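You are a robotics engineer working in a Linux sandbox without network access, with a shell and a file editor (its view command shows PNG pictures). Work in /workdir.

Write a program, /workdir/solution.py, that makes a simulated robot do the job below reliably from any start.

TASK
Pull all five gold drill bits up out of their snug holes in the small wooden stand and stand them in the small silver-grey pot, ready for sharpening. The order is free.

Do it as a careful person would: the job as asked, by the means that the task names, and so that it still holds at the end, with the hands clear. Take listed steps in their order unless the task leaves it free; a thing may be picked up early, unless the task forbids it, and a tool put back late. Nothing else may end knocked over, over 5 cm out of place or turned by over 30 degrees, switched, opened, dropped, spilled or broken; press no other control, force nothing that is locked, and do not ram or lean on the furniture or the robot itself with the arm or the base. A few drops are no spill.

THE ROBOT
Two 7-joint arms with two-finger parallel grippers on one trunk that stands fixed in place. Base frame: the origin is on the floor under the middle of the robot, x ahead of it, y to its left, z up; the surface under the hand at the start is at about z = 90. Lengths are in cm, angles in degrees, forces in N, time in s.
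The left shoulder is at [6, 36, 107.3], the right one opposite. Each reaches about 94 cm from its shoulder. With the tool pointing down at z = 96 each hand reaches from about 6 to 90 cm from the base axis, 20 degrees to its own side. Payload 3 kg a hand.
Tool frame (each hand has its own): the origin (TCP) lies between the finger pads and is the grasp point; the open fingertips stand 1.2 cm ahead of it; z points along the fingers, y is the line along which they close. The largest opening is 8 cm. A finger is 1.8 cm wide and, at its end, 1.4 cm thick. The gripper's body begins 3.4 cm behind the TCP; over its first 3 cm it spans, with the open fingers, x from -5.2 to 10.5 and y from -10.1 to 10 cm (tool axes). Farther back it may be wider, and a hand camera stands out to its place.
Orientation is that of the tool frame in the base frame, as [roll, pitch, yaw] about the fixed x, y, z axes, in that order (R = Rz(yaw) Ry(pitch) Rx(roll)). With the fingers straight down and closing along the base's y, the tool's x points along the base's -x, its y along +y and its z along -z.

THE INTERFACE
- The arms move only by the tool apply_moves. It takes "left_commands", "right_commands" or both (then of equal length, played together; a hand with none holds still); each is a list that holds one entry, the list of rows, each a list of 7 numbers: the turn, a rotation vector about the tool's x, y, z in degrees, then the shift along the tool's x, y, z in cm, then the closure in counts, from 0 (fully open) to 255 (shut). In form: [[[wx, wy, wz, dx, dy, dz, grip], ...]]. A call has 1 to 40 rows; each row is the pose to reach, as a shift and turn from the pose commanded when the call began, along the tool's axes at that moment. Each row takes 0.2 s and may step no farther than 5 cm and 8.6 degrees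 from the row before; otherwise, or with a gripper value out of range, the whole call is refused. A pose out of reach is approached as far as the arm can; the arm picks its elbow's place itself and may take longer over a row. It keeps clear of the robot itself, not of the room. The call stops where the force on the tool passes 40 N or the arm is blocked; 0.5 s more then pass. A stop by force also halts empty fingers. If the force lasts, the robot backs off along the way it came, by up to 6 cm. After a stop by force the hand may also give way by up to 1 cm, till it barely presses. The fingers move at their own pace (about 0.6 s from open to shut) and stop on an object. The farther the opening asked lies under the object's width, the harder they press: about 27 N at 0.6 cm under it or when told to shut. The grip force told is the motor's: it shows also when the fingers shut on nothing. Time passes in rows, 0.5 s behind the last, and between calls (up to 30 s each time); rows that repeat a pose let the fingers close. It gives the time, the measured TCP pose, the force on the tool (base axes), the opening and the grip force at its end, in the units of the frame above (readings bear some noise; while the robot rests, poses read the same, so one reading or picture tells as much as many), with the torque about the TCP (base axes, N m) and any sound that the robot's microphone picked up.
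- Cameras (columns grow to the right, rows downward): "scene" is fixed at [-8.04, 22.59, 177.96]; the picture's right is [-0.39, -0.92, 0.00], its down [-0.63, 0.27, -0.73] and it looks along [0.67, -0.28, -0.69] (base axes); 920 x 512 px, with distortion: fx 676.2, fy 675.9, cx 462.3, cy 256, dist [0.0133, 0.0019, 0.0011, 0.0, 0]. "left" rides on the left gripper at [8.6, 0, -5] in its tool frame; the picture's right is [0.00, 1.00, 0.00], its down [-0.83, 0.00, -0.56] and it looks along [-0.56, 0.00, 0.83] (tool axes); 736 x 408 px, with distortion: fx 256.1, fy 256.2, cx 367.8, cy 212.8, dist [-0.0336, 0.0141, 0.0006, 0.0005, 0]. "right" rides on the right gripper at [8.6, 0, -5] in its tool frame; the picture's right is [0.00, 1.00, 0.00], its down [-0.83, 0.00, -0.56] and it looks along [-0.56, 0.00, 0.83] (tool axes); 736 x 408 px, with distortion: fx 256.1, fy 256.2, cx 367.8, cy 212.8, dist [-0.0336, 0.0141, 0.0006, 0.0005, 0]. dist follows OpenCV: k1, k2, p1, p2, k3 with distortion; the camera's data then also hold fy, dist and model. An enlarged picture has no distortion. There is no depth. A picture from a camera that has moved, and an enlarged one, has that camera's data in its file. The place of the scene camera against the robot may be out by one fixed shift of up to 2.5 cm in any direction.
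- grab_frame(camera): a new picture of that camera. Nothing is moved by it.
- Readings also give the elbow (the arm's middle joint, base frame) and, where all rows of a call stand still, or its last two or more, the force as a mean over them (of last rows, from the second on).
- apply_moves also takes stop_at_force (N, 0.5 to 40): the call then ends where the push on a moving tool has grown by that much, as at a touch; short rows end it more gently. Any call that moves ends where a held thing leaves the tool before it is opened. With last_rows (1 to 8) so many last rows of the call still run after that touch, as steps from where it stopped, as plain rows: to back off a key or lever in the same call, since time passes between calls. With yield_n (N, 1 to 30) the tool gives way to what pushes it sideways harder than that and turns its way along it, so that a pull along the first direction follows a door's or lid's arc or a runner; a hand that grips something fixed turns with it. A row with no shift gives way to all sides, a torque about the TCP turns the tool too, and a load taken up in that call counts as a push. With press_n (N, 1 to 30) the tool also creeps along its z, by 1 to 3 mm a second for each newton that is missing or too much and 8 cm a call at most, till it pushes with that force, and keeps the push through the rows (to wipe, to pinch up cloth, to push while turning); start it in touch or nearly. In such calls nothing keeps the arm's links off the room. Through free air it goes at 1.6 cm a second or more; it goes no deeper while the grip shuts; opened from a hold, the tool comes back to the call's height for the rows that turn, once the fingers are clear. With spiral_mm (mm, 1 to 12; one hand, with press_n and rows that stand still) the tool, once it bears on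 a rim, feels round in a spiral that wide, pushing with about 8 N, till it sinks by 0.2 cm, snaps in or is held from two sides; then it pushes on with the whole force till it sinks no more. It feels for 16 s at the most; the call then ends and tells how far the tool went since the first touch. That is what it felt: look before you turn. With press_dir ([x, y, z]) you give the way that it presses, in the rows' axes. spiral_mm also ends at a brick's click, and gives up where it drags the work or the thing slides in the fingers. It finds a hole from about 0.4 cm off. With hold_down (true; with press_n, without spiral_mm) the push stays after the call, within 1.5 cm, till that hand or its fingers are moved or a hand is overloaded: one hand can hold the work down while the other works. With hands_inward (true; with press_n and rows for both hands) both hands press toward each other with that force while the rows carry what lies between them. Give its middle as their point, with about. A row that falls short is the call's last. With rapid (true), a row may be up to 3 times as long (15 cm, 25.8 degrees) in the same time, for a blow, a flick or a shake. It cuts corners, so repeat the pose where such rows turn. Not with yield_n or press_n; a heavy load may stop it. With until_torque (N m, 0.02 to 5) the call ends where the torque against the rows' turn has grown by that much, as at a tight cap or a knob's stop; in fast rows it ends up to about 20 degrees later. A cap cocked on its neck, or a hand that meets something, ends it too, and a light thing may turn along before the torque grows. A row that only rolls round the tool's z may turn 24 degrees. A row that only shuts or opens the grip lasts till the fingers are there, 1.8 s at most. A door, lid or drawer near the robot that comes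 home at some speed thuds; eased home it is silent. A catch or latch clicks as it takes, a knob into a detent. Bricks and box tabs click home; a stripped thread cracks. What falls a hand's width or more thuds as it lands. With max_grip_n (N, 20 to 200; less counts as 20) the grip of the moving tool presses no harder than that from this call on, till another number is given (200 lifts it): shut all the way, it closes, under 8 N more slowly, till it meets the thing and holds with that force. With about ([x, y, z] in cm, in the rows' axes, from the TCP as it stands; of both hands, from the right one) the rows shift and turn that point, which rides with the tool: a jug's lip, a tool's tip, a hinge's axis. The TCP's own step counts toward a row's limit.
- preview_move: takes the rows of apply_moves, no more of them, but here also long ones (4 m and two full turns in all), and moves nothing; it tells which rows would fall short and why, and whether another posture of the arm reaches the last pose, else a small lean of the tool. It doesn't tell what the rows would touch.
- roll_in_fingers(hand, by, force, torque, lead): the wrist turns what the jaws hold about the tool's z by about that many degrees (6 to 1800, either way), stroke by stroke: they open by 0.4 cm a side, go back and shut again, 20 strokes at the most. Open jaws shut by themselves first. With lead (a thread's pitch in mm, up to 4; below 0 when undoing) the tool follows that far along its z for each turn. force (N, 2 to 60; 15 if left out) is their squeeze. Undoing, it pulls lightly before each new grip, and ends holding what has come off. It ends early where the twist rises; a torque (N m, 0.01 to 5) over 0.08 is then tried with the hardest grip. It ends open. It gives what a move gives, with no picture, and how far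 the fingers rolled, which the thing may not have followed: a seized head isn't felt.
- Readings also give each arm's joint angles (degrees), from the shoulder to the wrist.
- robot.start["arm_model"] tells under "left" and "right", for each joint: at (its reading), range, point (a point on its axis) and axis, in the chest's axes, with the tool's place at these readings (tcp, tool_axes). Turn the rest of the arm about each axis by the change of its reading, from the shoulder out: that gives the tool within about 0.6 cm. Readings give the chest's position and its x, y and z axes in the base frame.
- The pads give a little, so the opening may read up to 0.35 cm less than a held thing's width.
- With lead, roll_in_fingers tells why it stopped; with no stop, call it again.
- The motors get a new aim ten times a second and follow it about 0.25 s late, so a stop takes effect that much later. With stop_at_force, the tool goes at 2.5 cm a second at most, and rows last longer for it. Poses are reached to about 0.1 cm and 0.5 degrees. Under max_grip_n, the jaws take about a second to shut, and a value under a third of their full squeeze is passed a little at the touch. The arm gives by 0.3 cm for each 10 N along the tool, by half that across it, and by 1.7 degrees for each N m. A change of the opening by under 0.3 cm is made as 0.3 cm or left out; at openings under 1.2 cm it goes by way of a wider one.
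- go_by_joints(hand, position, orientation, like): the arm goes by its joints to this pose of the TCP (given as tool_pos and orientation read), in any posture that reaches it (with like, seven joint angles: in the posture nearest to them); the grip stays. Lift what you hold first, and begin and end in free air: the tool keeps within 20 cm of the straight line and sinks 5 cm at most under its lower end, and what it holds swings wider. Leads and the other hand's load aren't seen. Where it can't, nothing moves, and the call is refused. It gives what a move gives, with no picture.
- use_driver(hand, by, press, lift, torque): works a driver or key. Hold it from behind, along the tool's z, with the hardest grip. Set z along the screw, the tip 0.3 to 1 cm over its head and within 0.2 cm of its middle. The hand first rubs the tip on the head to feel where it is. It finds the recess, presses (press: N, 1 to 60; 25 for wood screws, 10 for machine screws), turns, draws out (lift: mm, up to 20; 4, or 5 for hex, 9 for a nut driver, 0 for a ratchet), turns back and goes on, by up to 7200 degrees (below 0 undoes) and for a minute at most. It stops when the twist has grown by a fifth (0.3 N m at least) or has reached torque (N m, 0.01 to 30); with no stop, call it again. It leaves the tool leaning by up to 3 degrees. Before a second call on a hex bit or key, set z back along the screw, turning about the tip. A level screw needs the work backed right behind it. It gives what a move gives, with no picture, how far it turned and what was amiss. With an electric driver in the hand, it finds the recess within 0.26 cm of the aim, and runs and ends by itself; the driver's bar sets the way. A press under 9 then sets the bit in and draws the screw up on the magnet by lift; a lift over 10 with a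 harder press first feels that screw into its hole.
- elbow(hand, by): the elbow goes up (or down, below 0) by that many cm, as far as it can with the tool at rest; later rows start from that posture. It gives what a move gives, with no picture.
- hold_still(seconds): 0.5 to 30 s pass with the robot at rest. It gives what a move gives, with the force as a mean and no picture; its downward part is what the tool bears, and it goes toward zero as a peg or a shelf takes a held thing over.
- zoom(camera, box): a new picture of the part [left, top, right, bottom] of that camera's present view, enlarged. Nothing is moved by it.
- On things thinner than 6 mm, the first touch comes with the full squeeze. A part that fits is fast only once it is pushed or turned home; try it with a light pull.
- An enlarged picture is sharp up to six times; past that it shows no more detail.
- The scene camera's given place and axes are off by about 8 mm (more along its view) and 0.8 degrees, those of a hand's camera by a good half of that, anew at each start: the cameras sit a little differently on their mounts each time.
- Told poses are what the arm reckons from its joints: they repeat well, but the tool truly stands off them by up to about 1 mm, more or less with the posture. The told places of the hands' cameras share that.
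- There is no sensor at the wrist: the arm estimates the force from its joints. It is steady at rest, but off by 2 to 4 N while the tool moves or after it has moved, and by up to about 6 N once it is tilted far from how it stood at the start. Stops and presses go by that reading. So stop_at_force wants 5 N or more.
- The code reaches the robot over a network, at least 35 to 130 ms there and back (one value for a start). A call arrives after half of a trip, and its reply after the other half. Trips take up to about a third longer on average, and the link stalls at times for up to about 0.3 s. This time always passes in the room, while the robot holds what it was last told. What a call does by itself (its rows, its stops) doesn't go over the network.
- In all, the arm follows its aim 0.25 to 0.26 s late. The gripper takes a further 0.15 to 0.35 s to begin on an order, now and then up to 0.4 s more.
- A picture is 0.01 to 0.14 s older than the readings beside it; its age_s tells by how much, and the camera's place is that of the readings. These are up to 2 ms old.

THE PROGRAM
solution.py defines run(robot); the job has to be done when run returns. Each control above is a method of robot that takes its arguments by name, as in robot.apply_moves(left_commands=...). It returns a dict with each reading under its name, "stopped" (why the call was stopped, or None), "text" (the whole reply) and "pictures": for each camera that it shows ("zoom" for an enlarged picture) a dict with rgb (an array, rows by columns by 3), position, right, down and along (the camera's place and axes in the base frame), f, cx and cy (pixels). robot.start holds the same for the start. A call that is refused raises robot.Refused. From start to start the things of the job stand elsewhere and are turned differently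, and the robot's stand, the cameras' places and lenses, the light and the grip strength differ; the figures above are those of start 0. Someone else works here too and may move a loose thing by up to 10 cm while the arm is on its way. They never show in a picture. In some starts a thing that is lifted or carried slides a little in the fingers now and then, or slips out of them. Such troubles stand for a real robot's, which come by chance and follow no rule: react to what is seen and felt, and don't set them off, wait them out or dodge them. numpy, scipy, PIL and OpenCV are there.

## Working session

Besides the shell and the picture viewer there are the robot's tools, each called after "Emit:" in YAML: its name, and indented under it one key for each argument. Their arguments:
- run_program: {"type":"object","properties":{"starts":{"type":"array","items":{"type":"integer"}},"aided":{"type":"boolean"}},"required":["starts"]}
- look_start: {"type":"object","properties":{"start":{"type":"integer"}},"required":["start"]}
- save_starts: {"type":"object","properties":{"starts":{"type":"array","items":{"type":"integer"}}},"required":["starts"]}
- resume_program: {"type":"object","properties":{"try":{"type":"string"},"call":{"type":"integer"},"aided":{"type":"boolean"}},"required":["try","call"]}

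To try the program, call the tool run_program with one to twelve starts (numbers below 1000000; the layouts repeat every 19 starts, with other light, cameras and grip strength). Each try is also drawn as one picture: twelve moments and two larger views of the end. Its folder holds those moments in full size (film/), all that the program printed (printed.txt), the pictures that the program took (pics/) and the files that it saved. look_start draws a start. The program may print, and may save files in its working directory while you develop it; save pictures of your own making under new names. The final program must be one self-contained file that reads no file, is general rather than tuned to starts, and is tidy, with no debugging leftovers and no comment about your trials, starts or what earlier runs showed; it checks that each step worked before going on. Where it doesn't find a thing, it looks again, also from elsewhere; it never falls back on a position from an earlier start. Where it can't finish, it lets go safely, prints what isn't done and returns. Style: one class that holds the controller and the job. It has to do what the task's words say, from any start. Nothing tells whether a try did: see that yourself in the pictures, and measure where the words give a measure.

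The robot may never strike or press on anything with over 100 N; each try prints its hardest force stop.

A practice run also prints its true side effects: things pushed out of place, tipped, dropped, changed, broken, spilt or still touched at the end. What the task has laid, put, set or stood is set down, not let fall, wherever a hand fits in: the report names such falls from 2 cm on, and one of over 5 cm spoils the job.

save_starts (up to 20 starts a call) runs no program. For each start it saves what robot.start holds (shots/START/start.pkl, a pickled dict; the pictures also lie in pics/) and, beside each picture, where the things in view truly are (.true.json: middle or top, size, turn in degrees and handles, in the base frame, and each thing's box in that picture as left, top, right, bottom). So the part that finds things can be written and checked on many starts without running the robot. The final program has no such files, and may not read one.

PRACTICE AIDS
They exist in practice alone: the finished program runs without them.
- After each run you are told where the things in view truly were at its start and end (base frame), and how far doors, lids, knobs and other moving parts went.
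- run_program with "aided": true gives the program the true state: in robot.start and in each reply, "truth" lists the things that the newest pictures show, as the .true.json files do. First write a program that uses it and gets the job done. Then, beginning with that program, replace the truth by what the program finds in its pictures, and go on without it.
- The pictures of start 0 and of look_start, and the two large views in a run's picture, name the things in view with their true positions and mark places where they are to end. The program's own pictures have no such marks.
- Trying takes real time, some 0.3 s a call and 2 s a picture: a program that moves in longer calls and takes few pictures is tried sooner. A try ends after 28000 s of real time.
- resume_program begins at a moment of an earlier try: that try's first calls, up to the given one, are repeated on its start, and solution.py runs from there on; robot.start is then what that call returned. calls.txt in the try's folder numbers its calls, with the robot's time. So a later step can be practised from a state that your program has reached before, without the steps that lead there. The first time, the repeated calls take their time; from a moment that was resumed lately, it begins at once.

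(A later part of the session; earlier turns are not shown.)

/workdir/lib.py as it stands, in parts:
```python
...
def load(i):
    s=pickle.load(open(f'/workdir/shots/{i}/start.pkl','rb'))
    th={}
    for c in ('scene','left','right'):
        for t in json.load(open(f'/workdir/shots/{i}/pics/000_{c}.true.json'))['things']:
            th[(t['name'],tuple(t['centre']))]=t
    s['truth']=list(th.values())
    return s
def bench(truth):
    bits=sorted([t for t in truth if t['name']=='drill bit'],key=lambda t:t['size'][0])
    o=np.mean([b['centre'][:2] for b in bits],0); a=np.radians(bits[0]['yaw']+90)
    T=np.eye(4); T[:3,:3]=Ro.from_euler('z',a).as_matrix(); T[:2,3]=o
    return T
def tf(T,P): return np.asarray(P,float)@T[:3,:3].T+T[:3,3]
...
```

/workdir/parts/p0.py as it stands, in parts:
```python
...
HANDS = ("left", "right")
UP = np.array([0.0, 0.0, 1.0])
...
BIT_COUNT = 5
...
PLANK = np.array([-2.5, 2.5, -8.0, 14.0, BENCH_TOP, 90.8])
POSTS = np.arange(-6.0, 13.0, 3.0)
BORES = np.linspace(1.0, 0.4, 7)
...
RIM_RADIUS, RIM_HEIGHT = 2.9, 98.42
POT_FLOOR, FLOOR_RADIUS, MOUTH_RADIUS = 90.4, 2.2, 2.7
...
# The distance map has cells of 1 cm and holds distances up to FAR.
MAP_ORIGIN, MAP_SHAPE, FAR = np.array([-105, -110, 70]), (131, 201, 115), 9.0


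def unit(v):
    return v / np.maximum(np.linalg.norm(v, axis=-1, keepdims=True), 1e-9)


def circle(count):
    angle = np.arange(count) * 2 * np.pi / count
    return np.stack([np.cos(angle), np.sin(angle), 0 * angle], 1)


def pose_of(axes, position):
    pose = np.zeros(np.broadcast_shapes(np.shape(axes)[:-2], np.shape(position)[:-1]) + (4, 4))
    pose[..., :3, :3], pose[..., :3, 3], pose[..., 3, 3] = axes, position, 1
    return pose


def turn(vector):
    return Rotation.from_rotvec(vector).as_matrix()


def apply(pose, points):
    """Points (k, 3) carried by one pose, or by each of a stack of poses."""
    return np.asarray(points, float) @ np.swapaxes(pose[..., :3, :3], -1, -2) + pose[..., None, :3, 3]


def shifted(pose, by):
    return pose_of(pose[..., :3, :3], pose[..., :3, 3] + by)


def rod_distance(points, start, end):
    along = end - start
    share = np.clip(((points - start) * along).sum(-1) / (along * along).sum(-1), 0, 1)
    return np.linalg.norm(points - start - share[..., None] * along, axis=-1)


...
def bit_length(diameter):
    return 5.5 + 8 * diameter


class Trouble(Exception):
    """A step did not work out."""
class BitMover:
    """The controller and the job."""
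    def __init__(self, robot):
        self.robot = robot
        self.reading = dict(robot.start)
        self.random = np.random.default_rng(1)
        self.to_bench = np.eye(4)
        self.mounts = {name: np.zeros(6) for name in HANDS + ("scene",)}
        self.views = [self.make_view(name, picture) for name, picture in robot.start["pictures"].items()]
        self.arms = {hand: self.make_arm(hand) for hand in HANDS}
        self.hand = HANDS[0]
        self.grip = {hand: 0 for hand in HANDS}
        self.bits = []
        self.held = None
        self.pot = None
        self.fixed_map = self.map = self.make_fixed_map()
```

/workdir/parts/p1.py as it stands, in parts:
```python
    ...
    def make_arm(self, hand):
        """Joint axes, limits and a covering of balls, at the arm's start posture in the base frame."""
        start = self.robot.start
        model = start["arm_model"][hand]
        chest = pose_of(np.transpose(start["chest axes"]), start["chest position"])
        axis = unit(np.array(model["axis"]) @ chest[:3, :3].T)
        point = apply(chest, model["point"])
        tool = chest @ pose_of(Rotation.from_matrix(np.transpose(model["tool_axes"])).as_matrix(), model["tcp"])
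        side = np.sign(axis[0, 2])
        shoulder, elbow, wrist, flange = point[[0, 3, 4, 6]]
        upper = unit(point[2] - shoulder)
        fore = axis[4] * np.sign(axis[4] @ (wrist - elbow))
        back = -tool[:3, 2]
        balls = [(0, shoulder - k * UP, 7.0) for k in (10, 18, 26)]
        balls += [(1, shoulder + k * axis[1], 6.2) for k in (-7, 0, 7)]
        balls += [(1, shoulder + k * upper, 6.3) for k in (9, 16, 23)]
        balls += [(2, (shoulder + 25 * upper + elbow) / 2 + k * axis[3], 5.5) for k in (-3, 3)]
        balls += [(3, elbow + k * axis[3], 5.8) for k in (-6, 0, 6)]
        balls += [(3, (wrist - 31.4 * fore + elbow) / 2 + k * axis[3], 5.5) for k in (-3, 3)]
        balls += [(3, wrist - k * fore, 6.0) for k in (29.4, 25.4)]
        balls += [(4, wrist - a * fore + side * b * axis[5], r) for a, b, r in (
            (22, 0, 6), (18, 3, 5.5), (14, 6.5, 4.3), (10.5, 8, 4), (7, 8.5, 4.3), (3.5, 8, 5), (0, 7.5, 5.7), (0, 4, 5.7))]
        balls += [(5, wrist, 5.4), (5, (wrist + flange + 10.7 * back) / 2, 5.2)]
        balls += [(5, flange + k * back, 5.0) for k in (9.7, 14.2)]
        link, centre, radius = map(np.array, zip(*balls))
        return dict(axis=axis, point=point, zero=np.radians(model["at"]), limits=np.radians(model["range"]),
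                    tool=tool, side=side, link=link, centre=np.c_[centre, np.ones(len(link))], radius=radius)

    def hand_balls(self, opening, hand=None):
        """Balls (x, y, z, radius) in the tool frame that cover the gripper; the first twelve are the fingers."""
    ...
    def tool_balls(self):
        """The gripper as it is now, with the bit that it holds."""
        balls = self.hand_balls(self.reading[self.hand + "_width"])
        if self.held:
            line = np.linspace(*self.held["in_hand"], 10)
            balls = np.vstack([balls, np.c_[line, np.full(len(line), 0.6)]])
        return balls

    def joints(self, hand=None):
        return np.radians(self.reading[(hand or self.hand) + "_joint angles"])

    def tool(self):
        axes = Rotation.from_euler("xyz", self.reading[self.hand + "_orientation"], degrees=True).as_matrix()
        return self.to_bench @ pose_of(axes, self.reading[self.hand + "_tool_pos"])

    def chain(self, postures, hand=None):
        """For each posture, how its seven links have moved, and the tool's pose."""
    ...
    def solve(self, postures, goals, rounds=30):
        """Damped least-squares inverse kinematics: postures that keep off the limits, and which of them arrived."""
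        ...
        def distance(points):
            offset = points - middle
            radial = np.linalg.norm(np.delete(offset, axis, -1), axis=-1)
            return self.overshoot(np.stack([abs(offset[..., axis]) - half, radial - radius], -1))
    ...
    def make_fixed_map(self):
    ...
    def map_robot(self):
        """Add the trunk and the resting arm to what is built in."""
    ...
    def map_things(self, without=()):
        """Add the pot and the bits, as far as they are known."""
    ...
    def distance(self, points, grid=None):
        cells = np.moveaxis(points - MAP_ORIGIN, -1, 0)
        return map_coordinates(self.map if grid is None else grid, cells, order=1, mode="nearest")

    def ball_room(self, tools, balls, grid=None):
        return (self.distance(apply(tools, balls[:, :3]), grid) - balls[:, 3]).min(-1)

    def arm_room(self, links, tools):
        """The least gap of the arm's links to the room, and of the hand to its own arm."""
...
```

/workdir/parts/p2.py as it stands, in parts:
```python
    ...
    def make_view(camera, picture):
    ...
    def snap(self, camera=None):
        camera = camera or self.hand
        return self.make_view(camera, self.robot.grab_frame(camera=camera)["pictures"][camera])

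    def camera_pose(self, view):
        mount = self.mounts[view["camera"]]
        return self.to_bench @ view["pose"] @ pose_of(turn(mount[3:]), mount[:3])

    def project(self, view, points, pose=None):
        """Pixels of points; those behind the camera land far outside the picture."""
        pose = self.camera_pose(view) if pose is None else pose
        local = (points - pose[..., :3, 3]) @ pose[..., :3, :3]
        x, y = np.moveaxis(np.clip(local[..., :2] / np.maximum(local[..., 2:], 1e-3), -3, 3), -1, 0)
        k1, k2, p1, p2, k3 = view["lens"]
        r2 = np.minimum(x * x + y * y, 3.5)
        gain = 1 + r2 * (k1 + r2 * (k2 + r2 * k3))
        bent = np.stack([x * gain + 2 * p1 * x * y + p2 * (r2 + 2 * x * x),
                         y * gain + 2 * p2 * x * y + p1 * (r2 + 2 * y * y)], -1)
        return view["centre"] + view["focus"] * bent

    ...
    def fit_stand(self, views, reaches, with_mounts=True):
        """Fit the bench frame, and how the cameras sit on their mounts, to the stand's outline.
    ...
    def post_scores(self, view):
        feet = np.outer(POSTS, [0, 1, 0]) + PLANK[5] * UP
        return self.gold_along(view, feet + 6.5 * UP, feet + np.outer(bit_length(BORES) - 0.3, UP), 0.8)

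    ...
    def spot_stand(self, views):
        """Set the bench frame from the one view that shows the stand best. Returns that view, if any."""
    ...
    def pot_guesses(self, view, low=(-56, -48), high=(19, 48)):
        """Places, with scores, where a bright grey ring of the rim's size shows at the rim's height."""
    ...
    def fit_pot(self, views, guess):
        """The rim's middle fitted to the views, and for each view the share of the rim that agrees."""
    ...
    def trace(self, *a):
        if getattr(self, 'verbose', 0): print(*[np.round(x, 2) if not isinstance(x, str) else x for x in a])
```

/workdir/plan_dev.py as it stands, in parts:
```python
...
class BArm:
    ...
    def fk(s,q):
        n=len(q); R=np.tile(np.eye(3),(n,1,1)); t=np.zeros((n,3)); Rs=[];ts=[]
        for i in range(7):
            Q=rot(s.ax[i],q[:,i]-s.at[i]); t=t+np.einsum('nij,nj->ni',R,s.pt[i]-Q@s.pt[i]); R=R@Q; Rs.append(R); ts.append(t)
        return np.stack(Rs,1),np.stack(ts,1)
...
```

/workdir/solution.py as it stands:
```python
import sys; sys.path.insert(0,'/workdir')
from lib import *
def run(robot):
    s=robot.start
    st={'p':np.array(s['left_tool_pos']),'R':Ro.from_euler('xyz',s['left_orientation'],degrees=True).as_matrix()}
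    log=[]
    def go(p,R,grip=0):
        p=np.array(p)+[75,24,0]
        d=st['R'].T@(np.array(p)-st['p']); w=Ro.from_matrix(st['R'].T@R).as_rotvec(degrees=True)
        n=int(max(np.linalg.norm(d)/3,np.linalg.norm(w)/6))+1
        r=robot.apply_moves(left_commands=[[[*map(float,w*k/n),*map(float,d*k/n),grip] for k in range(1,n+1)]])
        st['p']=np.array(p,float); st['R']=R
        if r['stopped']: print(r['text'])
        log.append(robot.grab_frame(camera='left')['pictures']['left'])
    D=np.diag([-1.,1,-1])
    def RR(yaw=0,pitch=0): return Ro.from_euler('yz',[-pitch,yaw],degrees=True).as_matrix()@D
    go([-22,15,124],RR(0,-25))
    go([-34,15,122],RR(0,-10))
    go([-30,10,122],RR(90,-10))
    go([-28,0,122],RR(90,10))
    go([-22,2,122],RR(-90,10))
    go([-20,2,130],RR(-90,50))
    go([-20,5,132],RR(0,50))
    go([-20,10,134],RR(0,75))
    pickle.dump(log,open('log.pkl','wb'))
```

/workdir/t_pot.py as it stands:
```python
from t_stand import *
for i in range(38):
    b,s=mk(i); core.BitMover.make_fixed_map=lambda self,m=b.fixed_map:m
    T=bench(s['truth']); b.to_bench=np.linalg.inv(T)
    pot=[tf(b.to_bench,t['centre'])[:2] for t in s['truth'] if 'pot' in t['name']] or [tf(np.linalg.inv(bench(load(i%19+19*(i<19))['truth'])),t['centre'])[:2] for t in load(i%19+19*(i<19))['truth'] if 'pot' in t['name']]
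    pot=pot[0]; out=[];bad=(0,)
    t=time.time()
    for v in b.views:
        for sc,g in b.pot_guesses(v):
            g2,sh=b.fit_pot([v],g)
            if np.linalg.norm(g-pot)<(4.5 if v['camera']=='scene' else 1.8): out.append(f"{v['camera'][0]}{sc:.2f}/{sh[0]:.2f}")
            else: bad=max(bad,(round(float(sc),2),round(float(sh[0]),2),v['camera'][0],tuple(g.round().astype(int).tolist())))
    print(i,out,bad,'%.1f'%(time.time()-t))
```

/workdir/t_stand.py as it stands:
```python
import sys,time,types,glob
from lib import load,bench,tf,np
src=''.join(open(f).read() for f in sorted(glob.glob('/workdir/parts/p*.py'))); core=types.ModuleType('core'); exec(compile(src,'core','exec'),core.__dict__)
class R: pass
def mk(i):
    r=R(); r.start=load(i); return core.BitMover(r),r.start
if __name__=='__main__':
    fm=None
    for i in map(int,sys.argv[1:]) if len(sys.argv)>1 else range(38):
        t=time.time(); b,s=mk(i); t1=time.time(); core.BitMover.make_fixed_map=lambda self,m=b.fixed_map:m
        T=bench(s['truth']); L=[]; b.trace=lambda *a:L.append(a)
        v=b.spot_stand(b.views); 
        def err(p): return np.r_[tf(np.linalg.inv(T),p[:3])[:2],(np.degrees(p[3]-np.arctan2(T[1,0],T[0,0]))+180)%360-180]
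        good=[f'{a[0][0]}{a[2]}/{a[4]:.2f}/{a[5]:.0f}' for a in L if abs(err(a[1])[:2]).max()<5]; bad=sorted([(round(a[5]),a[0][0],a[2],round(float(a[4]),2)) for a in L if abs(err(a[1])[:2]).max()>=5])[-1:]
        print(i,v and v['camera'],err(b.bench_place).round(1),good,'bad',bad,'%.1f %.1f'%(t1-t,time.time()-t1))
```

```bash
cd /workdir/parts; df -h /workdir | tail -1; cat > p3.py <<'E'
    # ---------------------------------------------------------------- moving

    def call(self, control, **arguments):
        """Use one of the robot's controls. Returns why it was stopped, if it was."""
        try:
            reply = getattr(self.robot, control)(**arguments)
        except self.robot.Refused as refusal:
            raise Trouble(f"{control} was refused: {refusal}")
        self.reading.update(reply)
        return reply["stopped"]

    def play(self, rows, **options):
        rows = [[*map(float, row), self.grip[self.hand]] for row in rows]
        return self.call("apply_moves", **{self.hand + "_commands": [rows]}, **options)

    def glide(self, goal, pace=1.5, **options):
        """Move the tool along a straight line, by about pace cm a row."""
        step = np.linalg.inv(self.tool()) @ goal
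        row = np.r_[Rotation.from_matrix(step[:3, :3]).as_rotvec(degrees=True), step[:3, 3]]
        count = int(np.clip(max(np.linalg.norm(row[:3]) / 4, np.linalg.norm(row[3:]) / pace) + 1, 1, 40))
        return self.play(np.linspace(0 * row, row, count + 1)[1:], **options)

    def set_opening(self, opening):
        self.grip[self.hand] = int(round(255 * (1 - opening / 8)))
        self.play(np.zeros((3, 6)))

    def opening(self):
        return self.reading[self.hand + "_width"]

    def find_route(self, goal, margin):
        """Postures that lead to the goal with room to spare, from a lazily checked random roadmap."""
        start, balls = self.joints(), self.tool_balls()
        ends = np.array([start, goal])
        end_room = np.minimum(self.room(ends, balls), margin)

        def spare(postures):
            wanted = (end_room - 0.3 + 0.12 * cdist(postures * LEVERS, ends * LEVERS)).min(1)
            return self.room(postures, balls) - np.minimum(wanted, margin)

        def free(a, b):
            return spare(np.linspace(a, b, int(np.linalg.norm((a - b) * LEVERS)) + 3)).min() > 0

        if free(start, goal):
            return [goal]
        low, high = self.arms[self.hand]["limits"].T + [[0.2], [-0.2]]
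        for count, spread in ((300, 0.3), (600, 0.6), (1200, 1.0)):
            nodes = start + np.clip(self.random.uniform(-0.3, 1.3, (count, 1)), 0, 1) * (goal - start)
            nodes += self.random.normal(0, spread, (count, 7)) * self.random.uniform(0.1, 1, (count, 1))
            raised = shifted(self.chain(nodes[::2])[1], self.random.uniform(0, 15, (count // 2, 1)) * UP)
            nodes[::2] = self.solve(nodes[::2], raised, 6)[0]
            nodes = np.clip(nodes, low, high)
            nodes = np.vstack([ends, nodes[(spare(nodes) > 0.3) & (self.chain(nodes)[1][:, 2, 2] < 0.3)]])
            lengths = cdist(nodes * LEVERS, nodes * LEVERS) ** 1.3 + 15
            checked = set()
            for _ in range(count):
                total, before = dijkstra(lengths, indices=1, return_predecessors=True)
                if not np.isfinite(total[0]):
                    break
                path = [0]
                while path[-1] != 1:
                    path.append(before[path[-1]])
                for a, b in zip(path, path[1:]):
                    if (a, b) not in checked and not free(nodes[a], nodes[b]):
                        lengths[a, b] = lengths[b, a] = np.inf
                        break
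                    checked.add((a, b))
                else:
                    return self.shorten(nodes[path], free)
        return None

    @staticmethod
    def shorten(path, free):
        route, at = [], 0
        while at < len(path) - 1:
            at = next(k for k in range(len(path) - 1, at, -1) if k == at + 1 or free(path[at], path[k]))
            route.append(path[at])
        return route

    def travel(self, goal, margin=3.0):
        """Take the arm to a posture, round whatever is in the way."""
        route = self.find_route(goal, margin) or self.find_route(goal, margin / 2)
        if not route:
            raise Trouble("there is no free way for the arm")
        for start, end in zip([self.joints()] + route, route):
            for posture in np.linspace(start, end, int(abs((end - start) * LEVERS).max() / 40) + 2)[1:]:
                pose = np.linalg.inv(self.to_bench) @ self.chain(posture)[1][0]
                stopped = self.call(
                    "go_by_joints", hand=self.hand, position=pose[:3, 3].tolist(), like=np.degrees(posture).tolist(),
                    orientation=Rotation.from_matrix(pose[:3, :3]).as_euler("xyz", degrees=True).tolist())
                if stopped:
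                    raise Trouble(f"the arm was stopped on its way: {stopped}")

    # ---------------------------------------------------------------- choosing poses

    @staticmethod
    def crowding(room, margin):
        return 3 * np.maximum(1 - room / margin, 0) ** 2 + 25 * np.maximum(margin / 5 - room, 0)

    def hand_cost(self, tops, ends, balls, margin):
        """How close the hand comes to the room and to loose things on the straight way from top to end."""
        tools = np.stack([ends + share * (tops - ends) for share in (0, 0.1, 0.25, 0.5, 0.75, 1)], 1)
        room = self.ball_room(tools, balls, self.room_map).min(1)
        gap = self.ball_room(tools[:, :3], balls).min(1)
        return self.crowding(room, margin) + 3 * np.clip(0.5 - gap, 0, 2) + 0.3 * np.clip(1.2 - gap, 0, 1)

    def arm_cost(self, seeds, tops, ends, near, margin, rounds):
        """Postures for the tops, and how awkward the arm is on the way from there to the ends."""
        postures, arrived = self.solve(seeds, tops, rounds)
        low, high = self.arms[self.hand]["limits"].T
        moving, room, play = postures, FAR, np.pi
        for share in (0, 1 / 3, 2 / 3, 1):
            if share:
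                moving, followed = self.solve(moving, tops + share * (ends - tops), 4)
                arrived &= followed
            room = np.minimum(room, self.arm_room(*self.chain(moving)))
            play = np.minimum(play, np.minimum(moving - low, high - moving).min(1))
        cost = self.crowding(room, margin) + 5 * np.maximum(0.42 - play, 0) + 1000 * ~arrived
        cost += 2 * np.maximum(abs(moving - postures).max(1) - 0.6, 0)
        return postures, cost + 0.012 * np.linalg.norm((postures - near) * LEVERS, axis=1)

    def choose(self, strokes, choices, jitter, balls, near=None, margin=3.0):
        """The best straight stroke of the tool, with a posture for its top.

        strokes turns rows of free parameters into top poses, end poses and costs of its own;
        the given choices of those are sifted and the best of them are improved by random jitter.
        """
        near = self.joints() if near is None else near
        tops, ends, cost = strokes(choices)
        choices = choices[np.argsort(cost + self.hand_cost(tops, ends, balls, margin))[:max(200, len(choices) // 8)]]
        choices = np.repeat(choices, 2, 0)
        seeds = near + self.random.normal(0, 0.7, (len(choices), 7)) * (np.arange(len(choices)) % 2)[:, None]
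        for step in range(9):
            tops, ends, cost = strokes(choices)
            postures, arm = self.arm_cost(seeds, tops, ends, near, margin, 8 if step else 25)
            cost = cost + arm + self.hand_cost(tops, ends, balls, margin)
            best = np.argsort(cost)[:25]
            plan = dict(top=tops[best[0]], end=ends[best[0]], posture=postures[best[0]], cost=cost[best[0]],
                        choice=choices[best[0]])
            if step >= 2 and not 2.5 < plan["cost"] < 40:
                break
            noise = np.tile(np.r_[0, 0.2, 0.3, 0.5, 0.5, 0.7, 1, 1], len(best))[:, None]
            choices = np.repeat(choices[best], 8, 0) + noise * jitter * self.random.normal(size=(len(noise), len(jitter)))
            seeds = np.repeat(postures[best], 8, 0) + noise * self.random.normal(0, 0.2, (len(noise), 7))
        return plan

    def in_sight(self, tools, points, balls):
        """Which of the points the hand's camera sees from each of the tool poses."""
        view = self.first_views[self.hand]
        cameras = tools @ self.arms[self.hand]["camera"]
        pixels = self.project(view, points, cameras[:, None, None][:, 0, 0][:, None] if False else cameras)
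        seen = ((pixels > 12) & (pixels < view["size"] - 12)).all(-1)
        eye = self.arms[self.hand]["camera"][:3, 3]
        rays = unit(apply(np.linalg.inv(tools), points) - eye)
        for ball in balls[balls[:, 2] > -3]:
            away = np.linalg.norm(ball[:3] - eye)
            seen &= rays @ (ball[:3] - eye) < np.sqrt(away ** 2 - ball[3] ** 2)
        lines = np.linspace(points + 0 * cameras[:, None, :3, 3], cameras[:, None, :3, 3] + 0 * points, 18)[1:-2]
        return seen & (self.distance(lines, self.room_map).min(0) > 0.2)

    def look_at(self, points, span, unlike=(), margin=3.0):
        """Bring the hand's camera to where it sees most of the points, from another side than in the given views."""
        camera, balls = self.arms[self.hand]["camera"], self.tool_balls()
        earlier = np.array([self.camera_pose(view) for view in unlike]).reshape(-1, 4, 4)

        def strokes(choices):
            heading, lean, aim, away = choices[:, :1], choices[:, 1:3], choices[:, 3:5], np.clip(choices[:, 5:], *span)
            axes = turn(np.c_[lean, 0 * heading]) @ turn(heading * UP) @ np.diag([-1, 1, -1])
            sight = unit(np.c_[aim, np.ones(len(aim))]) * away @ camera[:3, :3].T + camera[:3, 3]
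            tools = pose_of(axes, points.mean(0) - np.einsum("nij,nj->ni", axes, sight))
            cost = 6 * (1 - self.in_sight(tools, points, balls).mean(1)) + 0.5 * np.linalg.norm(lean, axis=1)
            cost += (self.ball_room(tools, balls) < margin) * 2.0
            for pose in earlier:
                cameras = tools @ camera
                turned = Rotation.from_matrix(cameras[:, :3, :3] @ pose[:3, :3].T).magnitude()
                parallax = np.linalg.norm(unit(cameras[:, :3, 3] - points.mean(0)) - unit(pose[:3, 3] - points.mean(0)), axis=1)
                cost += 1.5 * np.maximum(1 - turned / 0.9, 0) + 2.5 * np.maximum(1 - parallax / 0.45, 0)
            return tools, tools, cost

        choices = self.random.uniform([-np.pi, -0.7, -0.7, -0.5, -0.45, span[0]], [np.pi, 0.7, 0.7, 0.5, 0.2, span[1]], (1500, 6))
        plan = self.choose(strokes, choices, np.array([0.2, 0.1, 0.1, 0.08, 0.08, 2]), balls, margin=margin)
        self.trace("look", plan["cost"], plan["top"][:3, 3])
        if plan["cost"] > 25:
            raise Trouble("the camera can't be brought to a view of the place")
        self.travel(plan["posture"], margin)
        return self.snap()

E
python - <<'E'
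p='p3.py'; s=open(p).read()
s=s.replace("cameras[:, None, None][:, 0, 0][:, None] if False else cameras","cameras"); open(p,'w').write(s)
p='p2.py'; s=open(p).read()
s=s.replace("local = (points - pose[..., :3, 3]) @ pose[..., :3, :3]","local = (points - pose[..., None, :3, 3]) @ pose[..., :3, :3]"); open(p,'w').write(s)
p='p0.py'; s=open(p).read()
s=s.replace('''        self.views = [self.make_view(name, picture) for name, picture in robot.start["pictures"].items()]
        self.arms = {hand: self.make_arm(hand) for hand in HANDS}
''','''        self.first_views = {name: self.make_view(name, picture) for name, picture in robot.start["pictures"].items()}
        self.arms = {hand: self.make_arm(hand) for hand in HANDS}
''')
s=s.replace("self.fixed_map = self.map = self.make_fixed_map()","self.fixed_map = self.room_map = self.map = self.make_fixed_map()")
s=s.replace('''

def unit(v):''','''
# About how far each joint moves the arm's outer parts for each radian.
LEVERS = np.array([60, 60, 45, 45, 22, 25, 14])


def unit(v):''')
s=s.replace('''def rod_distance(''','''def rod_frame(foot, axis, side):
    """A frame at a rod's foot with z along the rod and y toward the given side."""
    across = unit(np.cross(side, axis))
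    return pose_of(np.stack(np.broadcast_arrays(across, np.cross(axis, across), axis), -1), foot)


def rod_distance(''')
open(p,'w').write(s)
p='p1.py'; s=open(p).read()
s=s.replace('''                    tool=tool, side=side,''','''                    camera=np.linalg.inv(self.tool(hand)) @ self.first_views[hand]["pose"],
                    tool=tool, side=side,''')
s=s.replace('''    def tool(self):
        axes = Rotation.from_euler("xyz", self.reading[self.hand + "_orientation"], degrees=True).as_matrix()
        return self.to_bench @ pose_of(axes, self.reading[self.hand + "_tool_pos"])''','''    def tool(self, hand=None):
        hand = hand or self.hand
        axes = Rotation.from_euler("xyz", self.reading[hand + "_orientation"], degrees=True).as_matrix()
        return self.to_bench @ pose_of(axes, self.reading[hand + "_tool_pos"])''')
s=s.replace('self.hand_balls(self.reading[self.hand + "_width"])','self.hand_balls(self.opening())')
open(p,'w').write(s)
E
cat > p4.py <<'E'
    # ---------------------------------------------------------------- surveying

    def survey_stand(self):
        """Tie the bench frame to the stand, pick the working arm and see which posts hold bits."""
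        view = self.spot_stand(self.first_views.values())
        if not view:
            raise Trouble("the stand is not to be seen")
        self.hand = min(HANDS, key=lambda hand: np.linalg.norm(apply(self.to_bench, self.arms[hand]["point"])[0, :2]))
        self.map_robot()
        self.set_opening(3.0)
        marks = np.array([[x, y, z] for x in (-1.5, 1.5) for y in (-7, 3, 13) for z in (96, 103)])
        views = [self.look_at(marks, (26, 36), margin=5.0)]
        if not self.spot_stand(views):
            raise Trouble("the stand is not to be seen from near")
        for _ in range(3):
            self.map_robot()
            views.append(self.look_at(marks, (17, 27), views))
            agreeing = self.fit_stand(views, (14, 9, 6, 4, 3))
        self.trace("stand", self.bench_place, self.mounts[self.hand], agreeing)
        scores = np.median([self.post_scores(view) for view in views], 0)
        self.trace("posts", scores)
        for post in sorted(np.argsort(-scores)[:BIT_COUNT], reverse=True):
            foot = np.array([0, POSTS[post], PLANK[5]])
            self.bits.append(dict(diameter=BORES[post], length=bit_length(BORES[post]), post=post, where="stand",
                                  ends=np.array([foot, foot + bit_length(BORES[post]) * UP])))
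        self.map_robot()
        return views

    def rim(self, middle):
        return np.r_[middle, RIM_HEIGHT + 0.1] + RIM_RADIUS * circle(12)

    def pot_in(self, view, near):
        """The pot's place, if this view of the working hand shows its rim plainly near the given place."""
        score, guess = self.pot_guesses(view, near - 5, near + 5)[0]
        middle, shares = self.fit_pot([view], guess)
        self.trace("pot_in", near, middle, score, shares)
        return middle if score + shares[0] > 1.05 else None

    def find_pot(self, views=()):
        """Look closely at whatever might be the pot, and over the rest of the bench if none of it is."""
        self.pot = None
        self.map_things()
        views = [*views, self.snap("scene")]
        guesses = [guess for view in views for guess in self.pot_guesses(view)]
        unseen = np.mgrid[-50:16:6, -24:31:6, RIM_HEIGHT:RIM_HEIGHT + 0.5].reshape(3, -1).T
        unseen = unseen[self.distance(unseen, self.room_map) > 1.5]
        for _ in range(10):
            score, guess = max(guesses, key=lambda pair: pair[0], default=(0, None))
            if score > 0.45 or not len(unseen) and guesses:
                view = self.look_at(self.rim(guess), (22, 32))
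                middle = self.pot_in(view, guess)
                if middle is not None:
                    self.pot = middle
                    self.map_things()
                    return
                guesses = [pair for pair in guesses if np.linalg.norm(pair[1] - guess) > 3]
                guesses += [pair for pair in self.pot_guesses(view) if np.linalg.norm(pair[1] - guess) > 3]
            elif len(unseen):
                patch = unseen[self.random.integers(len(unseen))]
                view = self.look_at(unseen[np.linalg.norm(unseen - patch, axis=1) < 16], (25, 38))
                guesses += self.pot_guesses(view)
            unseen = unseen[~self.in_sight(self.tool()[None], unseen, self.tool_balls())[0]]
        raise Trouble("the pot is not to be seen")

    # ---------------------------------------------------------------- planning for a bit

    @staticmethod
    def hold_of(bit, slant, depth):
        """Foot and tip in the tool frame, for a grip that deep under the tip and that far off the bit's axis."""
        return np.outer([depth - bit["length"], depth], [np.sin(slant), 0, -np.cos(slant)])

    @staticmethod
    def tools_for(in_hand, feet, axes, rolls):
        """Tool poses that put a bit, held as given, on those feet and along those axes."""
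        sides = np.stack([np.cos(rolls), np.sin(rolls), 0 * rolls], 1)
        return rod_frame(feet, axes, sides) @ np.linalg.inv(rod_frame(in_hand[0], unit(in_hand[1] - in_hand[0]), [0, 1, 0]))

    def plan_pull(self, bit, in_hand, near=None):
        def strokes(choices):
            ends = self.tools_for(in_hand, bit["ends"][0], UP, choices[:, 0])
            return shifted(ends, 7.5 * UP), ends, 0.3 * abs(ends[:, 1, 1])

        self.map_things(without=[bit])
        plan = self.choose(strokes, self.random.uniform(-np.pi, np.pi, (300, 1)), np.array([0.2]),
                           self.hand_balls(bit["diameter"] + 1.3), near)
        self.map_things()
        return plan

    def plan_standing(self, bit, in_hand, near=None):
        """How to stand a bit, held as given, in the pot: upright by the wall if the room allows."""
        radius, length = bit["diameter"] / 2, bit["length"]
        others = [other for other in self.bits if other["where"] == "pot" and other is not bit]
        entry = max([RIM_HEIGHT] + [other["ends"][:, 2].max() for other in others]) + 2
        balls = self.hand_balls(bit["diameter"] + 0.7)
        carried = np.vstack([balls, np.c_[np.linspace(*in_hand, 8), np.full(8, radius)]])

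        def within(offsets, limit):
            return offsets * np.minimum(1, limit / np.linalg.norm(offsets, axis=1, keepdims=True).clip(1e-6))

        def strokes(choices):
            foot = within(choices[:, :2], FLOOR_RADIUS - radius - 0.25)
            lean = choices[:, 2:4] * (np.linalg.norm(choices[:, 2:4], axis=1, keepdims=True) > 0.7)
            mouth = within(foot + lean, MOUTH_RADIUS - radius - 0.35)
            axes = unit(np.c_[mouth - foot, np.full(len(foot), RIM_HEIGHT - POT_FLOOR)])
            feet, fall = np.c_[self.pot + foot, np.full(len(foot), POT_FLOOR)], np.clip(choices[:, 5], 0, 4)
            seated = self.tools_for(in_hand, feet, axes, choices[:, 4])
            tops = shifted(seated, axes * (entry - POT_FLOOR) / axes[:, 2:])
            line = feet[:, None] + np.linspace(0, length + 4, 30)[:, None] * axes[:, None]
            cost = 0.7 * lean.any(1) + 0.1 * np.linalg.norm(lean, axis=1) + 0.8 * fall + 4 * (fall > 1.6)
            cost += 0.6 * (FLOOR_RADIUS - radius - 0.25 - np.linalg.norm(foot, axis=1))
            for other in others:
                gap = rod_distance(line, *other["ends"]).min(1) - radius - other["diameter"] / 2
                cost += 6 * np.maximum(0.45 - gap, 0)
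            reach = feet[:, None] + np.linspace(8, length + entry - POT_FLOOR, 14)[:, None] * axes[:, None]
            cost += self.crowding(self.distance(reach, self.room_map).min(1) - radius, 1.5)
            cost += 1.5 * (1 - self.in_sight(tops, self.rim(self.pot), carried).mean(1))
            return tops, shifted(seated, axes * fall[:, None]), cost

        choices = self.random.uniform([-2, -2, -4, -4, -np.pi, -4], [2, 2, 4, 4, np.pi, 4], (2400, 6))
        choices[::2, 2:4] = 0
        choices[:1800, 5] = -0.5
        return self.choose(strokes, choices, np.array([0.3, 0.3, 0.4, 0.4, 0.15, 0.4]), balls, near)

    def plan_transfer(self, bit):
        """A way to hold the bit that suits both the stand and the pot, with the stroke that pulls it."""
        depth = min(1.2, bit["length"] - 9.7)
        best = None
        for slant in np.radians([0, 25, -25, 45, -45, 65, 85]):
            penalty = 0.8 * abs(slant)
            if best and best[0] < 3.0 + penalty:
                break
            in_hand = self.hold_of(bit, slant, depth)
            pull = self.plan_pull(bit, in_hand)
            standing = self.plan_standing(bit, in_hand, pull["posture"])
            pull = self.plan_pull(bit, in_hand, standing["posture"]) if standing["cost"] < 25 else pull
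            self.trace("plan", np.degrees(slant), pull["cost"], standing["cost"], standing["choice"])
            if not best or pull["cost"] + standing["cost"] + penalty < best[0]:
                best = pull["cost"] + standing["cost"] + penalty, in_hand, pull
        if best[0] > 30:
            raise Trouble("the hand finds no room to take this bit to the pot")
        return best[1:]

    # ---------------------------------------------------------------- the steps of the job

    def holds(self, bit):
        return abs(self.opening() - bit["diameter"] + 0.1) < 0.3

    def pull(self, bit):
        in_hand, plan = self.plan_transfer(bit)
        self.set_opening(bit["diameter"] + 1.3)
        self.travel(plan["posture"])
        if self.glide(plan["end"]):
            self.glide(plan["top"])
            raise Trouble("the hand was stopped on its way down to the bit")
        self.set_opening(0)
        self.trace("grip", self.opening(), self.reading[self.hand + "_force"])
        if not self.holds(bit):
            raise Trouble("the fingers did not find the bit")
        bit.update(where="hand", in_hand=in_hand, ends=None)
        self.held = bit
        self.map_things()
        stopped = self.glide(plan["top"], 0.8)
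        self.snap()
        if stopped or not self.holds(bit):
            raise Trouble(f"the bit did not come up: {stopped}")

    def stand_in_pot(self, bit):
        for _ in range(4):
            plan = self.plan_standing(bit, bit["in_hand"])
            self.trace("standing", plan["cost"], plan["choice"])
            if plan["cost"] > 25:
                raise Trouble("the hand finds no room over the pot")
            self.travel(plan["posture"])
            view = self.snap()
            middle = self.pot_in(view, self.pot)
            if middle is None:
                self.find_pot([view])
                continue
            change, self.pot = np.r_[middle - self.pot, 0], middle
            self.map_things()
            if np.linalg.norm(change) > 0.6:
                continue
            top, end = shifted(plan["top"], change), shifted(plan["end"], change)
            self.glide(top)
            stopped = self.glide(end, 0.5, stop_at_force=6)
            self.trace("down", str(stopped), self.tool()[:3, 3] - end[:3, 3], self.reading[self.hand + "_force"])
            self.snap()
            bit.update(where="pot", ends=apply(self.tool(), bit["in_hand"]))
            self.held = None
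            self.set_opening(bit["diameter"] + 0.7)
            self.glide(top)
            self.snap()
            self.map_things()
            return
        raise Trouble("the bit could not be stood in the pot")

    def run(self):
        try:
            self.find_pot(self.survey_stand())
            for bit in self.bits:
                self.pull(bit)
                self.stand_in_pot(bit)
        except Trouble as trouble:
            print("Not done:", trouble)


def run(robot):
    BitMover(robot).run()
E
cd ..; cat > devtail.py <<'E'


import pickle as _pk, time as _tm
class _Proxy:
    def __init__(s, r): s.r = r; s.start = r.start; s.Refused = r.Refused; s.log = [("start", {}, r.start)]
    def __getattr__(s, n):
        def f(**k):
            try: o = getattr(s.r, n)(**k)
            except s.r.Refused as e:
                s.log.append((n, k, str(e))); raise
            s.log.append((n, k, o))
            if o.get("stopped") and "stop_at_force" not in k: print(len(s.log) - 1, "STOP", n, o["stopped"], file=_F)
            return o
        return f
def run(robot):
    global _F
    _F = open("trace.txt", "w"); p = _Proxy(robot); np.set_printoptions(precision=2, suppress=True, linewidth=200)
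    BitMover.trace = lambda s, *a: print(len(p.log) - 1, "%.0f" % s.reading["time"], *[x if isinstance(x, str) else np.round(x, 2) for x in a], file=_F, flush=True)
    b = BitMover(p)
    try: b.run()
    finally:
        print("t=%.0f cpu=%.0f calls=%d" % (b.reading["time"], _tm.process_time(), len(p.log)))
        _pk.dump(dict(log=p.log, to_bench=b.to_bench, mounts=b.mounts, hand=b.hand), open("log.pkl", "wb")); _F.close()
E
cat > build.sh <<'E'
cd /workdir; cat parts/p*.py > solution.py; if [ "$1" != final ]; then cat devtail.py >> solution.py; fi; python -m py_compile solution.py
E
sh build.sh; sed -i 's/b\.views/b.first_views.values()/' t_stand.py t_pot.py
cat > t_plan.py <<'E'
from t_stand import *
def setup(i):
    b,s=mk(i); core.BitMover.make_fixed_map=lambda self,m=b.fixed_map:m
    T=bench(s['truth']); b.to_bench=np.linalg.inv(T)
    b.pot=[tf(np.linalg.inv(bench(load(j)['truth'])),t['centre'])[:2] for j in (i%19,i%19+19) for t in load(j)['truth'] if 'pot' in t['name']][0]
    b.hand=min(core.HANDS,key=lambda h:np.linalg.norm(core.apply(b.to_bench,b.arms[h]['point'])[0,:2]))
    for post in (4,3,2,1,0):
        f=np.array([0,core.POSTS[post],90.8]); d=core.BORES[post]; b.bits.append(dict(diameter=d,length=core.bit_length(d),post=post,where='stand',ends=np.array([f,f+core.bit_length(d)*core.UP])))
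    b.map_robot(); return b
if __name__=='__main__':
    for i in map(int,sys.argv[1:]):
        b=setup(i); b.verbose=1; t=time.time(); print(i,b.pot,b.room(b.joints(),b.tool_balls()))
        try: h,p=b.plan_transfer(b.bits[0]); t1=time.time(); r=b.find_route(p['posture'],3); print('route',r and len(r),'%.1f %.1f'%(t1-t,time.time()-t1))
        except core.Trouble as e: print(e)
E
python t_plan.py 0 3 7 12 13 15
```

```text
/dev/vda        252G  1.8G   80G   3% /
0 [-14.5   5.8] [2.3]
plan 0.0 0.64 1.03 [ 1.58  1.27  0.06  0.43 -1.1   0.23]
route None 0.9 0.1
3 [-48.2 -12.8] [2.3]
plan 0.0 1.55 3.82 [ 1.92 -1.28  1.71  0.95 -0.08  0.25]
plan 25.0 1.46 2.94 [ 0.22  1.74  0.37 -0.2   2.55  0.3 ]
plan -25.0 1.47 3.04 [-1.16  1.56  0.22 -0.13 -0.72  0.3 ]
plan 45.0 1.28 2.46 [ 1.35  1.73 -0.26 -0.61  2.46  0.45]
plan -45.0 1.32 2.15 [ 1.67  1.51 -0.4   0.07 -0.63  0.33]
plan 65.0 1.12 2.9 [-0.79  1.58  0.05 -0.41  2.16  0.63]
route None 6.7 0.1
7 [-28.2  -0.3] [2.3]
plan 0.0 0.97 1.48 [-0.19 -2.09 -0.55 -0.38  2.55  0.21]
route None 0.9 0.1
12 [-24.5  17.6] [2.3]
plan 0.0 0.51 6.26 [-1.96 -0.26  3.96  0.41  1.61 -2.42]
plan 25.0 0.56 3.3 [ 0.25 -1.87  3.65 -0.93  1.63  0.5 ]
plan -25.0 0.65 2.98 [-0.19 -1.19  2.17  0.65 -1.49  0.79]
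plan 45.0 0.56 2.37 [ 1.71 -0.68  0.71  0.05  1.65  0.49]
route None 4.7 0.1
13 [-34.05   6.99] [2.3]
plan 0.0 1.18 4.43 [ 1.21  1.01 -2.01 -3.48  2.34  1.25]
plan 25.0 0.95 3.71 [ 1.48  1.01 -2.85 -3.42  0.36  1.3 ]
plan -25.0 1.17 3.61 [-2.24 -0.77 -0.15 -3.14  2.48  0.77]
plan 45.0 1.05 3.31 [-1.88 -0.74  0.77 -1.76 -0.35  0.73]
plan -45.0 1.47 2.99 [ 0.08 -1.84  0.02 -0.5   2.97  0.3 ]
plan 65.0 1.22 3.41 [-0.34 -1.91 -0.22 -0.59 -0.51  0.3 ]
plan 85.0 3.37 3.46 [-0.04 -1.82 -0.13  0.18 -0.53  0.07]
route None 8.9 0.1
15 [-33.55  12.7 ] [2.3]
plan 0.0 1.33 12.14 [ 1.84  0.59 -2.94  1.46  3.02  3.12]
plan 25.0 1.31 11.9 [ 2.18  1.37 -3.44  0.52  3.19  4.78]
plan -25.0 1.32 44.09 [-1.14 -0.72 -2.89  0.63  0.28  3.38]
plan 45.0 1.44 44.09 [-0.48  0.22 -2.73 -0.54 -2.92  3.99]
plan -45.0 1.48 144.15 [ 0.2   0.35 -3.13 -0.61  0.23 -0.41]
plan 65.0 1.52 1007.45 [ 2.82 -0.07 -2.95  1.69 -1.53  0.79]
plan 85.0 3.47 81.73 [-0.44  0.81  0.09 -0.46  0.03 -0.84]
route None 5.7 0.1
```

```bash
cd /workdir; sed -i 's/(131, 201, 115), 9.0/(131, 201, 115), 13.0/' parts/p0.py
sed -i 's/3 \* np.clip(0.5 - gap, 0, 2) + 0.3 \* np.clip(1.2 - gap, 0, 1)/3 * np.clip(0.3 - gap, 0, 2) + 0.4 * np.clip(1.2 - gap, 0, 1)/' parts/p3.py
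sed -i 's/+ 0.8 \* fall + 4 \* (fall > 1.6)/+ 0.4 * (fall > 0) + 0.8 * fall + 4 * (fall > 1.6)/' parts/p4.py
python t_plan.py 0 3 7 12 | cut -c1-100; sh build.sh
cat > rep.py <<'E'
import sys,glob,pickle
from lib import *
def runs(a): return [sorted(glob.glob(f'/workdir/runs/{int(x):03d}_*'))[0] for x in a]
def log(n): return pickle.load(open(runs([n])[0]+'/log.pkl','rb'))
if __name__=='__main__':
    for d in runs(sys.argv[1:]): print(d); print(open(d+'/trace.txt').read())
E
```

```text
0 [-14.5   5.8] [6.3]
plan 0.0 0.43 0.79 [ 1.9  -0.63 -0.23 -0.1   0.25 -0.37]
route 1 0.8 0.0
3 [-48.2 -12.8] [6.3]
plan 0.0 1.37 3.72 [ 1.61 -1.31  0.94  0.99 -0.01 -0.88]
plan 25.0 1.3 3.11 [ 0.09  1.94  0.29  0.1   2.53 -0.  ]
plan -25.0 1.31 3.01 [ 1.94  2.02 -0.52 -0.38 -0.5  -0.12]
plan 45.0 1.13 2.31 [ 1.38  1.22 -0.25 -0.1   2.47 -0.51]
plan -45.0 1.12 2.19 [ 1.46  1.74 -0.18 -0.06 -0.66 -0.82]
plan 65.0 0.96 2.71 [-0.73  1.95  0.01 -0.35  2.14 -0.96]
route 1 6.1 0.0
7 [-28.2  -0.3] [6.3]
plan 0.0 0.79 1.24 [ 1.67 -1.57 -0.1   0.07  2.59 -2.53]
route 1 0.8 0.0
12 [-24.5  17.6] [6.3]
plan 0.0 0.35 3.95 [-2.36 -0.12  4.16  0.39  1.62  0.93]
plan 25.0 0.38 3.41 [-0.24 -1.77  4.16 -1.06  1.63  0.76]
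plan -25.0 0.54 3.47 [ 0.57 -0.62  1.34 -0.14 -1.51 -0.66]
plan 45.0 0.43 2.04 [ 1.89  0.77  0.03 -0.04  1.62 -0.36]
route 1 4.3 0.0
```

Emit:
run_program:
  starts: [0]
  aided: true

```text
start 0: the program ran to its end; ended at 152 s after 89 calls; force stops 0; side effects: none; picture: runs/008_start0/film.png
truly, at the start (base frame, cm): drill bit middle [75.0, 18.0, 97.5], turned -90.0 degrees; brush pot middle [60.5, 29.8, 94.3], turned 162.0 degrees; drill bit middle [75.0, 21.0, 97.1], turned -90.0 degrees; drill bit middle [75.0, 24.0, 96.7], turned -90.0 degrees; drill bit middle [75.0, 27.0, 96.3], turned -90.0 degrees; drill bit middle [75.0, 30.0, 95.9], turned -90.0 degrees; tapper crank middle [43.0, -52.5, 120.0], turned to 0.0 degrees (shut 0.0, open 360.0); sisal buffing wheel middle [45.0, 34.0, 106.0], turned to 0.0 degrees (shut 0.0, open 360.0); tapper spindle middle [43.0, -48.0, 115.1], slid to 0.0 (shut 0.0, open 1.2); tapper slider middle [42.0, -48.0, 115.6], slid to 0.04 (shut 0.0, open 4.1); aluminum strip middle [67.8, -70.6, 90.1], turned -10.0 degrees; second strip end middle [66.5, -78.0, 90.1], turned to 0.0 degrees (shut 0.0, open 130.0); spray can middle [83.0, -37.0, 100.0], turned -90.0 degrees; buffing machine switch middle [36.4, 55.0, 95.2], turned to -0.0 degrees (shut 0.0, open 50.0); aluminum strip middle [39.5, -73.0, 90.1], turned -90.0 degrees; drill press speed dial middle [50.0, 2.5, 143.0], turned to 0.0 degrees (shut 0.0, open 120.0)
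truly, at the end (base frame, cm): drill bit middle [61.9, 30.2, 96.8], turned -42.0 degrees; brush pot middle [60.5, 29.8, 94.3], turned 162.0 degrees; drill bit middle [59.3, 30.1, 96.4], turned 14.0 degrees; drill bit middle [59.9, 31.0, 96.0], turned -166.0 degrees; drill bit middle [61.6, 29.2, 95.6], turned -65.0 degrees; drill bit middle [60.3, 28.7, 95.2], turned -69.0 degrees; sisal buffing wheel middle [45.0, 34.0, 106.0], turned to 0.0 degrees (shut 0.0, open 360.0); tapper crank middle [43.0, -52.5, 120.0], turned to 0.0 degrees (shut 0.0, open 360.0); tapper spindle middle [43.0, -48.0, 115.1], slid to 0.0 (shut 0.0, open 1.2); tapper slider middle [42.0, -48.0, 115.6], slid to 0.04 (shut 0.0, open 4.1); aluminum strip middle [67.8, -70.6, 90.1], turned -10.0 degrees; second strip end middle [66.5, -78.0, 90.1], turned to 0.0 degrees (shut 0.0, open 130.0); spray can middle [83.0, -37.0, 100.0], turned -90.0 degrees; compound box middle [70.0, 57.0, 92.0], turned -82.0 degrees; aluminum strip middle [39.5, -73.0, 90.1], turned -90.0 degrees; drill press speed dial middle [50.0, 2.5, 143.0], turned to 0.0 degrees (shut 0.0, open 120.0)
truly, parts that move: tapper crank turns from 0 (shut) to 360 (open) degrees: 0 at the start, 0 to 0 on the way, 0 at the end; sisal buffing wheel turns from 0 (shut) to 360 (open) degrees: 0 at the start, 0 to 0 on the way, 0 at the end; tapper spindle slides from 0 (shut) to 12 (open) mm: 0 at the start, 0 to 0 on the way, 0 at the end; tapper slider slides from 0 (shut) to 41 (open) mm: 0.4 at the start, 0.4 to 0.4 on the way, 0.4 at the end; second strip end turns from 0 (shut) to 130 (open) degrees: 0 at the start, 0 to 0 on the way, 0 at the end; buffing machine switch turns from 0 (shut) to 50 (open) degrees: -0 at the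 start, -0 to -0 on the way, -0 at the end; drill press speed dial turns from 0 (shut) to 120 (open) degrees: 0 at the start, 0 to 0 on the way, 0 at the end; drill press chuck turns from 0 (shut) to 360 (open) degrees: 0 at the start, 0 to 0 on the way, 0 at the end
t=152 cpu=15 calls=90
```

```bash
cd /workdir; python rep.py 8 | cut -c1-170
```

```text
/workdir/runs/008_start0
0 0 scene [75.7  22.85  0.01  0.01] 86 0.88 0.99 97.81
0 0 scene [ 82.04 -37.18  -0.01   4.77] 13 0.33 0.1 1.74
0 0 scene [ 93.07 -39.38  -0.    -0.  ] 26 0.19 0.01 1.52
0 0 scene [ 37.06 -81.71  -0.     4.67] 13 0.18 0.04 0.82
0 0 right [ 97.06 -15.79  -0.     4.63] 8 0.08 0.09 0.25
0 0 right [ 623.91 -376.24   -0.      3.34] 0 0.0 0.0 0.0
0 0 right [ 79.49 -18.88   0.     6.05] 6 0.29 0.22 0.9
0 0 right [ 94.81 -95.54  -0.     4.04] 49 0.1 0.32 2.95
0 0 left [74.89 23.87 -0.25  0.  ] 84 0.78 0.88 77.08
0 0 left [104.84 -12.1   -0.     0.91] 58 0.13 0.14 3.21
0 0 left [102.01 -21.81  -0.01   4.74] 18 0.0 0.05 0.0
0 0 left [51.9  28.62  0.    1.65] 16 0.59 0.14 4.12
1 4 look 0.36 [-15.39   5.56 121.98]
3 6 left [75.   24.03 -0.36  0.  ] 75 0.83 0.98 79.45
3 6 left [ 97.86 -13.68   0.03   0.78] 34 0.07 0.06 0.83
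3 6 left [155.43 -30.22   0.     0.83] 0 0.0 0.01 0.0
3 6 left [115.46   2.17   0.     5.84] 32 0.0 0.02 0.0
3 6 look 0.36 [ -5.72   9.45 110.27]
5 9 look 0.25 [ -2.28   7.59 111.27]
7 12 look 0.21 [ -3.86  -5.12 113.81]
9 15 stand [74.96 24.05  0.   -0.  ] [ 0.04  0.29 -0.21  0.    0.   -0.  ] [ 79  66 100  85]
9 15 posts [1.   0.97 0.98 0.99 0.97 0.15 0.02]
10 15 look 0.08 [ -3.71   2.75 110.39]
12 18 pot_in [-14.72   5.76] [-14.84   5.83] 0.63 [0.98]
12 18 plan 0.0 0.44 0.8 [ 2.11 -0.61 -0.42  0.42  0.27 -0.34]
16 27 grip 0.6 [-0.5 -0.8 -0.2]
18 30 standing 0.8 [ 1.9  -0.18  0.17 -0.3   0.27 -0.57]
21 35 pot_in [-14.84   5.83] [-14.58   5.79] 0.68 [0.92]
23 40 down None [-0.03 -0.01  0.02] [-1.6 -0.8 -0.1]
27 44 plan 0.0 0.46 0.81 [ 1.01  1.28  0.01 -0.08  0.49 -0.44]
31 52 grip 0.7 [ 0.7 -0.2 -1.1]
33 55 standing 0.81 [ 0.85  1.46 -0.33 -0.16  0.45 -0.49]
36 58 pot_in [-14.58   5.79] [-14.57   5.79] 0.74 [0.97]
38 66 down None [0.04 0.07 0.09] [-1.9  1.1  0.6]
42 70 plan 0.0 0.6 0.68 [-1.77 -0.78  0.21 -0.26 -1.34 -0.51]
46 78 grip 0.8 [0.  0.2 0. ]
48 81 standing 0.69 [-1.21 -1.06  0.04  0.04 -1.36 -0.54]
51 85 pot_in [-14.57   5.79] [-14.6    5.76] 0.48 [0.85]
53 92 down None [-0.03  0.05  0.1 ] [-0.6 -0.5 -0.2]
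57 96 plan 0.0 0.66 1.39 [ 0.86 -1.62 -0.24  0.19 -1.25 -0.28]
62 106 grip 0.9 [-1.2  0.2 -1.9]
64 108 standing 1.4 [ 0.47 -1.47  0.43 -0.04  1.71 -0.46]
66 112 pot_in [-14.6    5.76] [-14.62   5.8 ] 0.83 [0.98]
68 119 down None [ 0.02 -0.01 -0.  ] [-1.8 -0.4 -0.6]
72 124 plan 0.0 1.15 1.92 [-1.68  0.6  -0.67  3.11  0.69 -0.64]
77 133 grip 1.0 [-1.8 -0.5  0.5]
79 136 standing 1.78 [-1.26  1.36  0.52  0.8   0.77 -0.05]
83 140 pot_in [-14.62   5.8 ] [-14.57   5.78] 0.61 [0.8]
85 148 down None [0.05 0.07 0.06] [-1.4  0.7  1.6]
```

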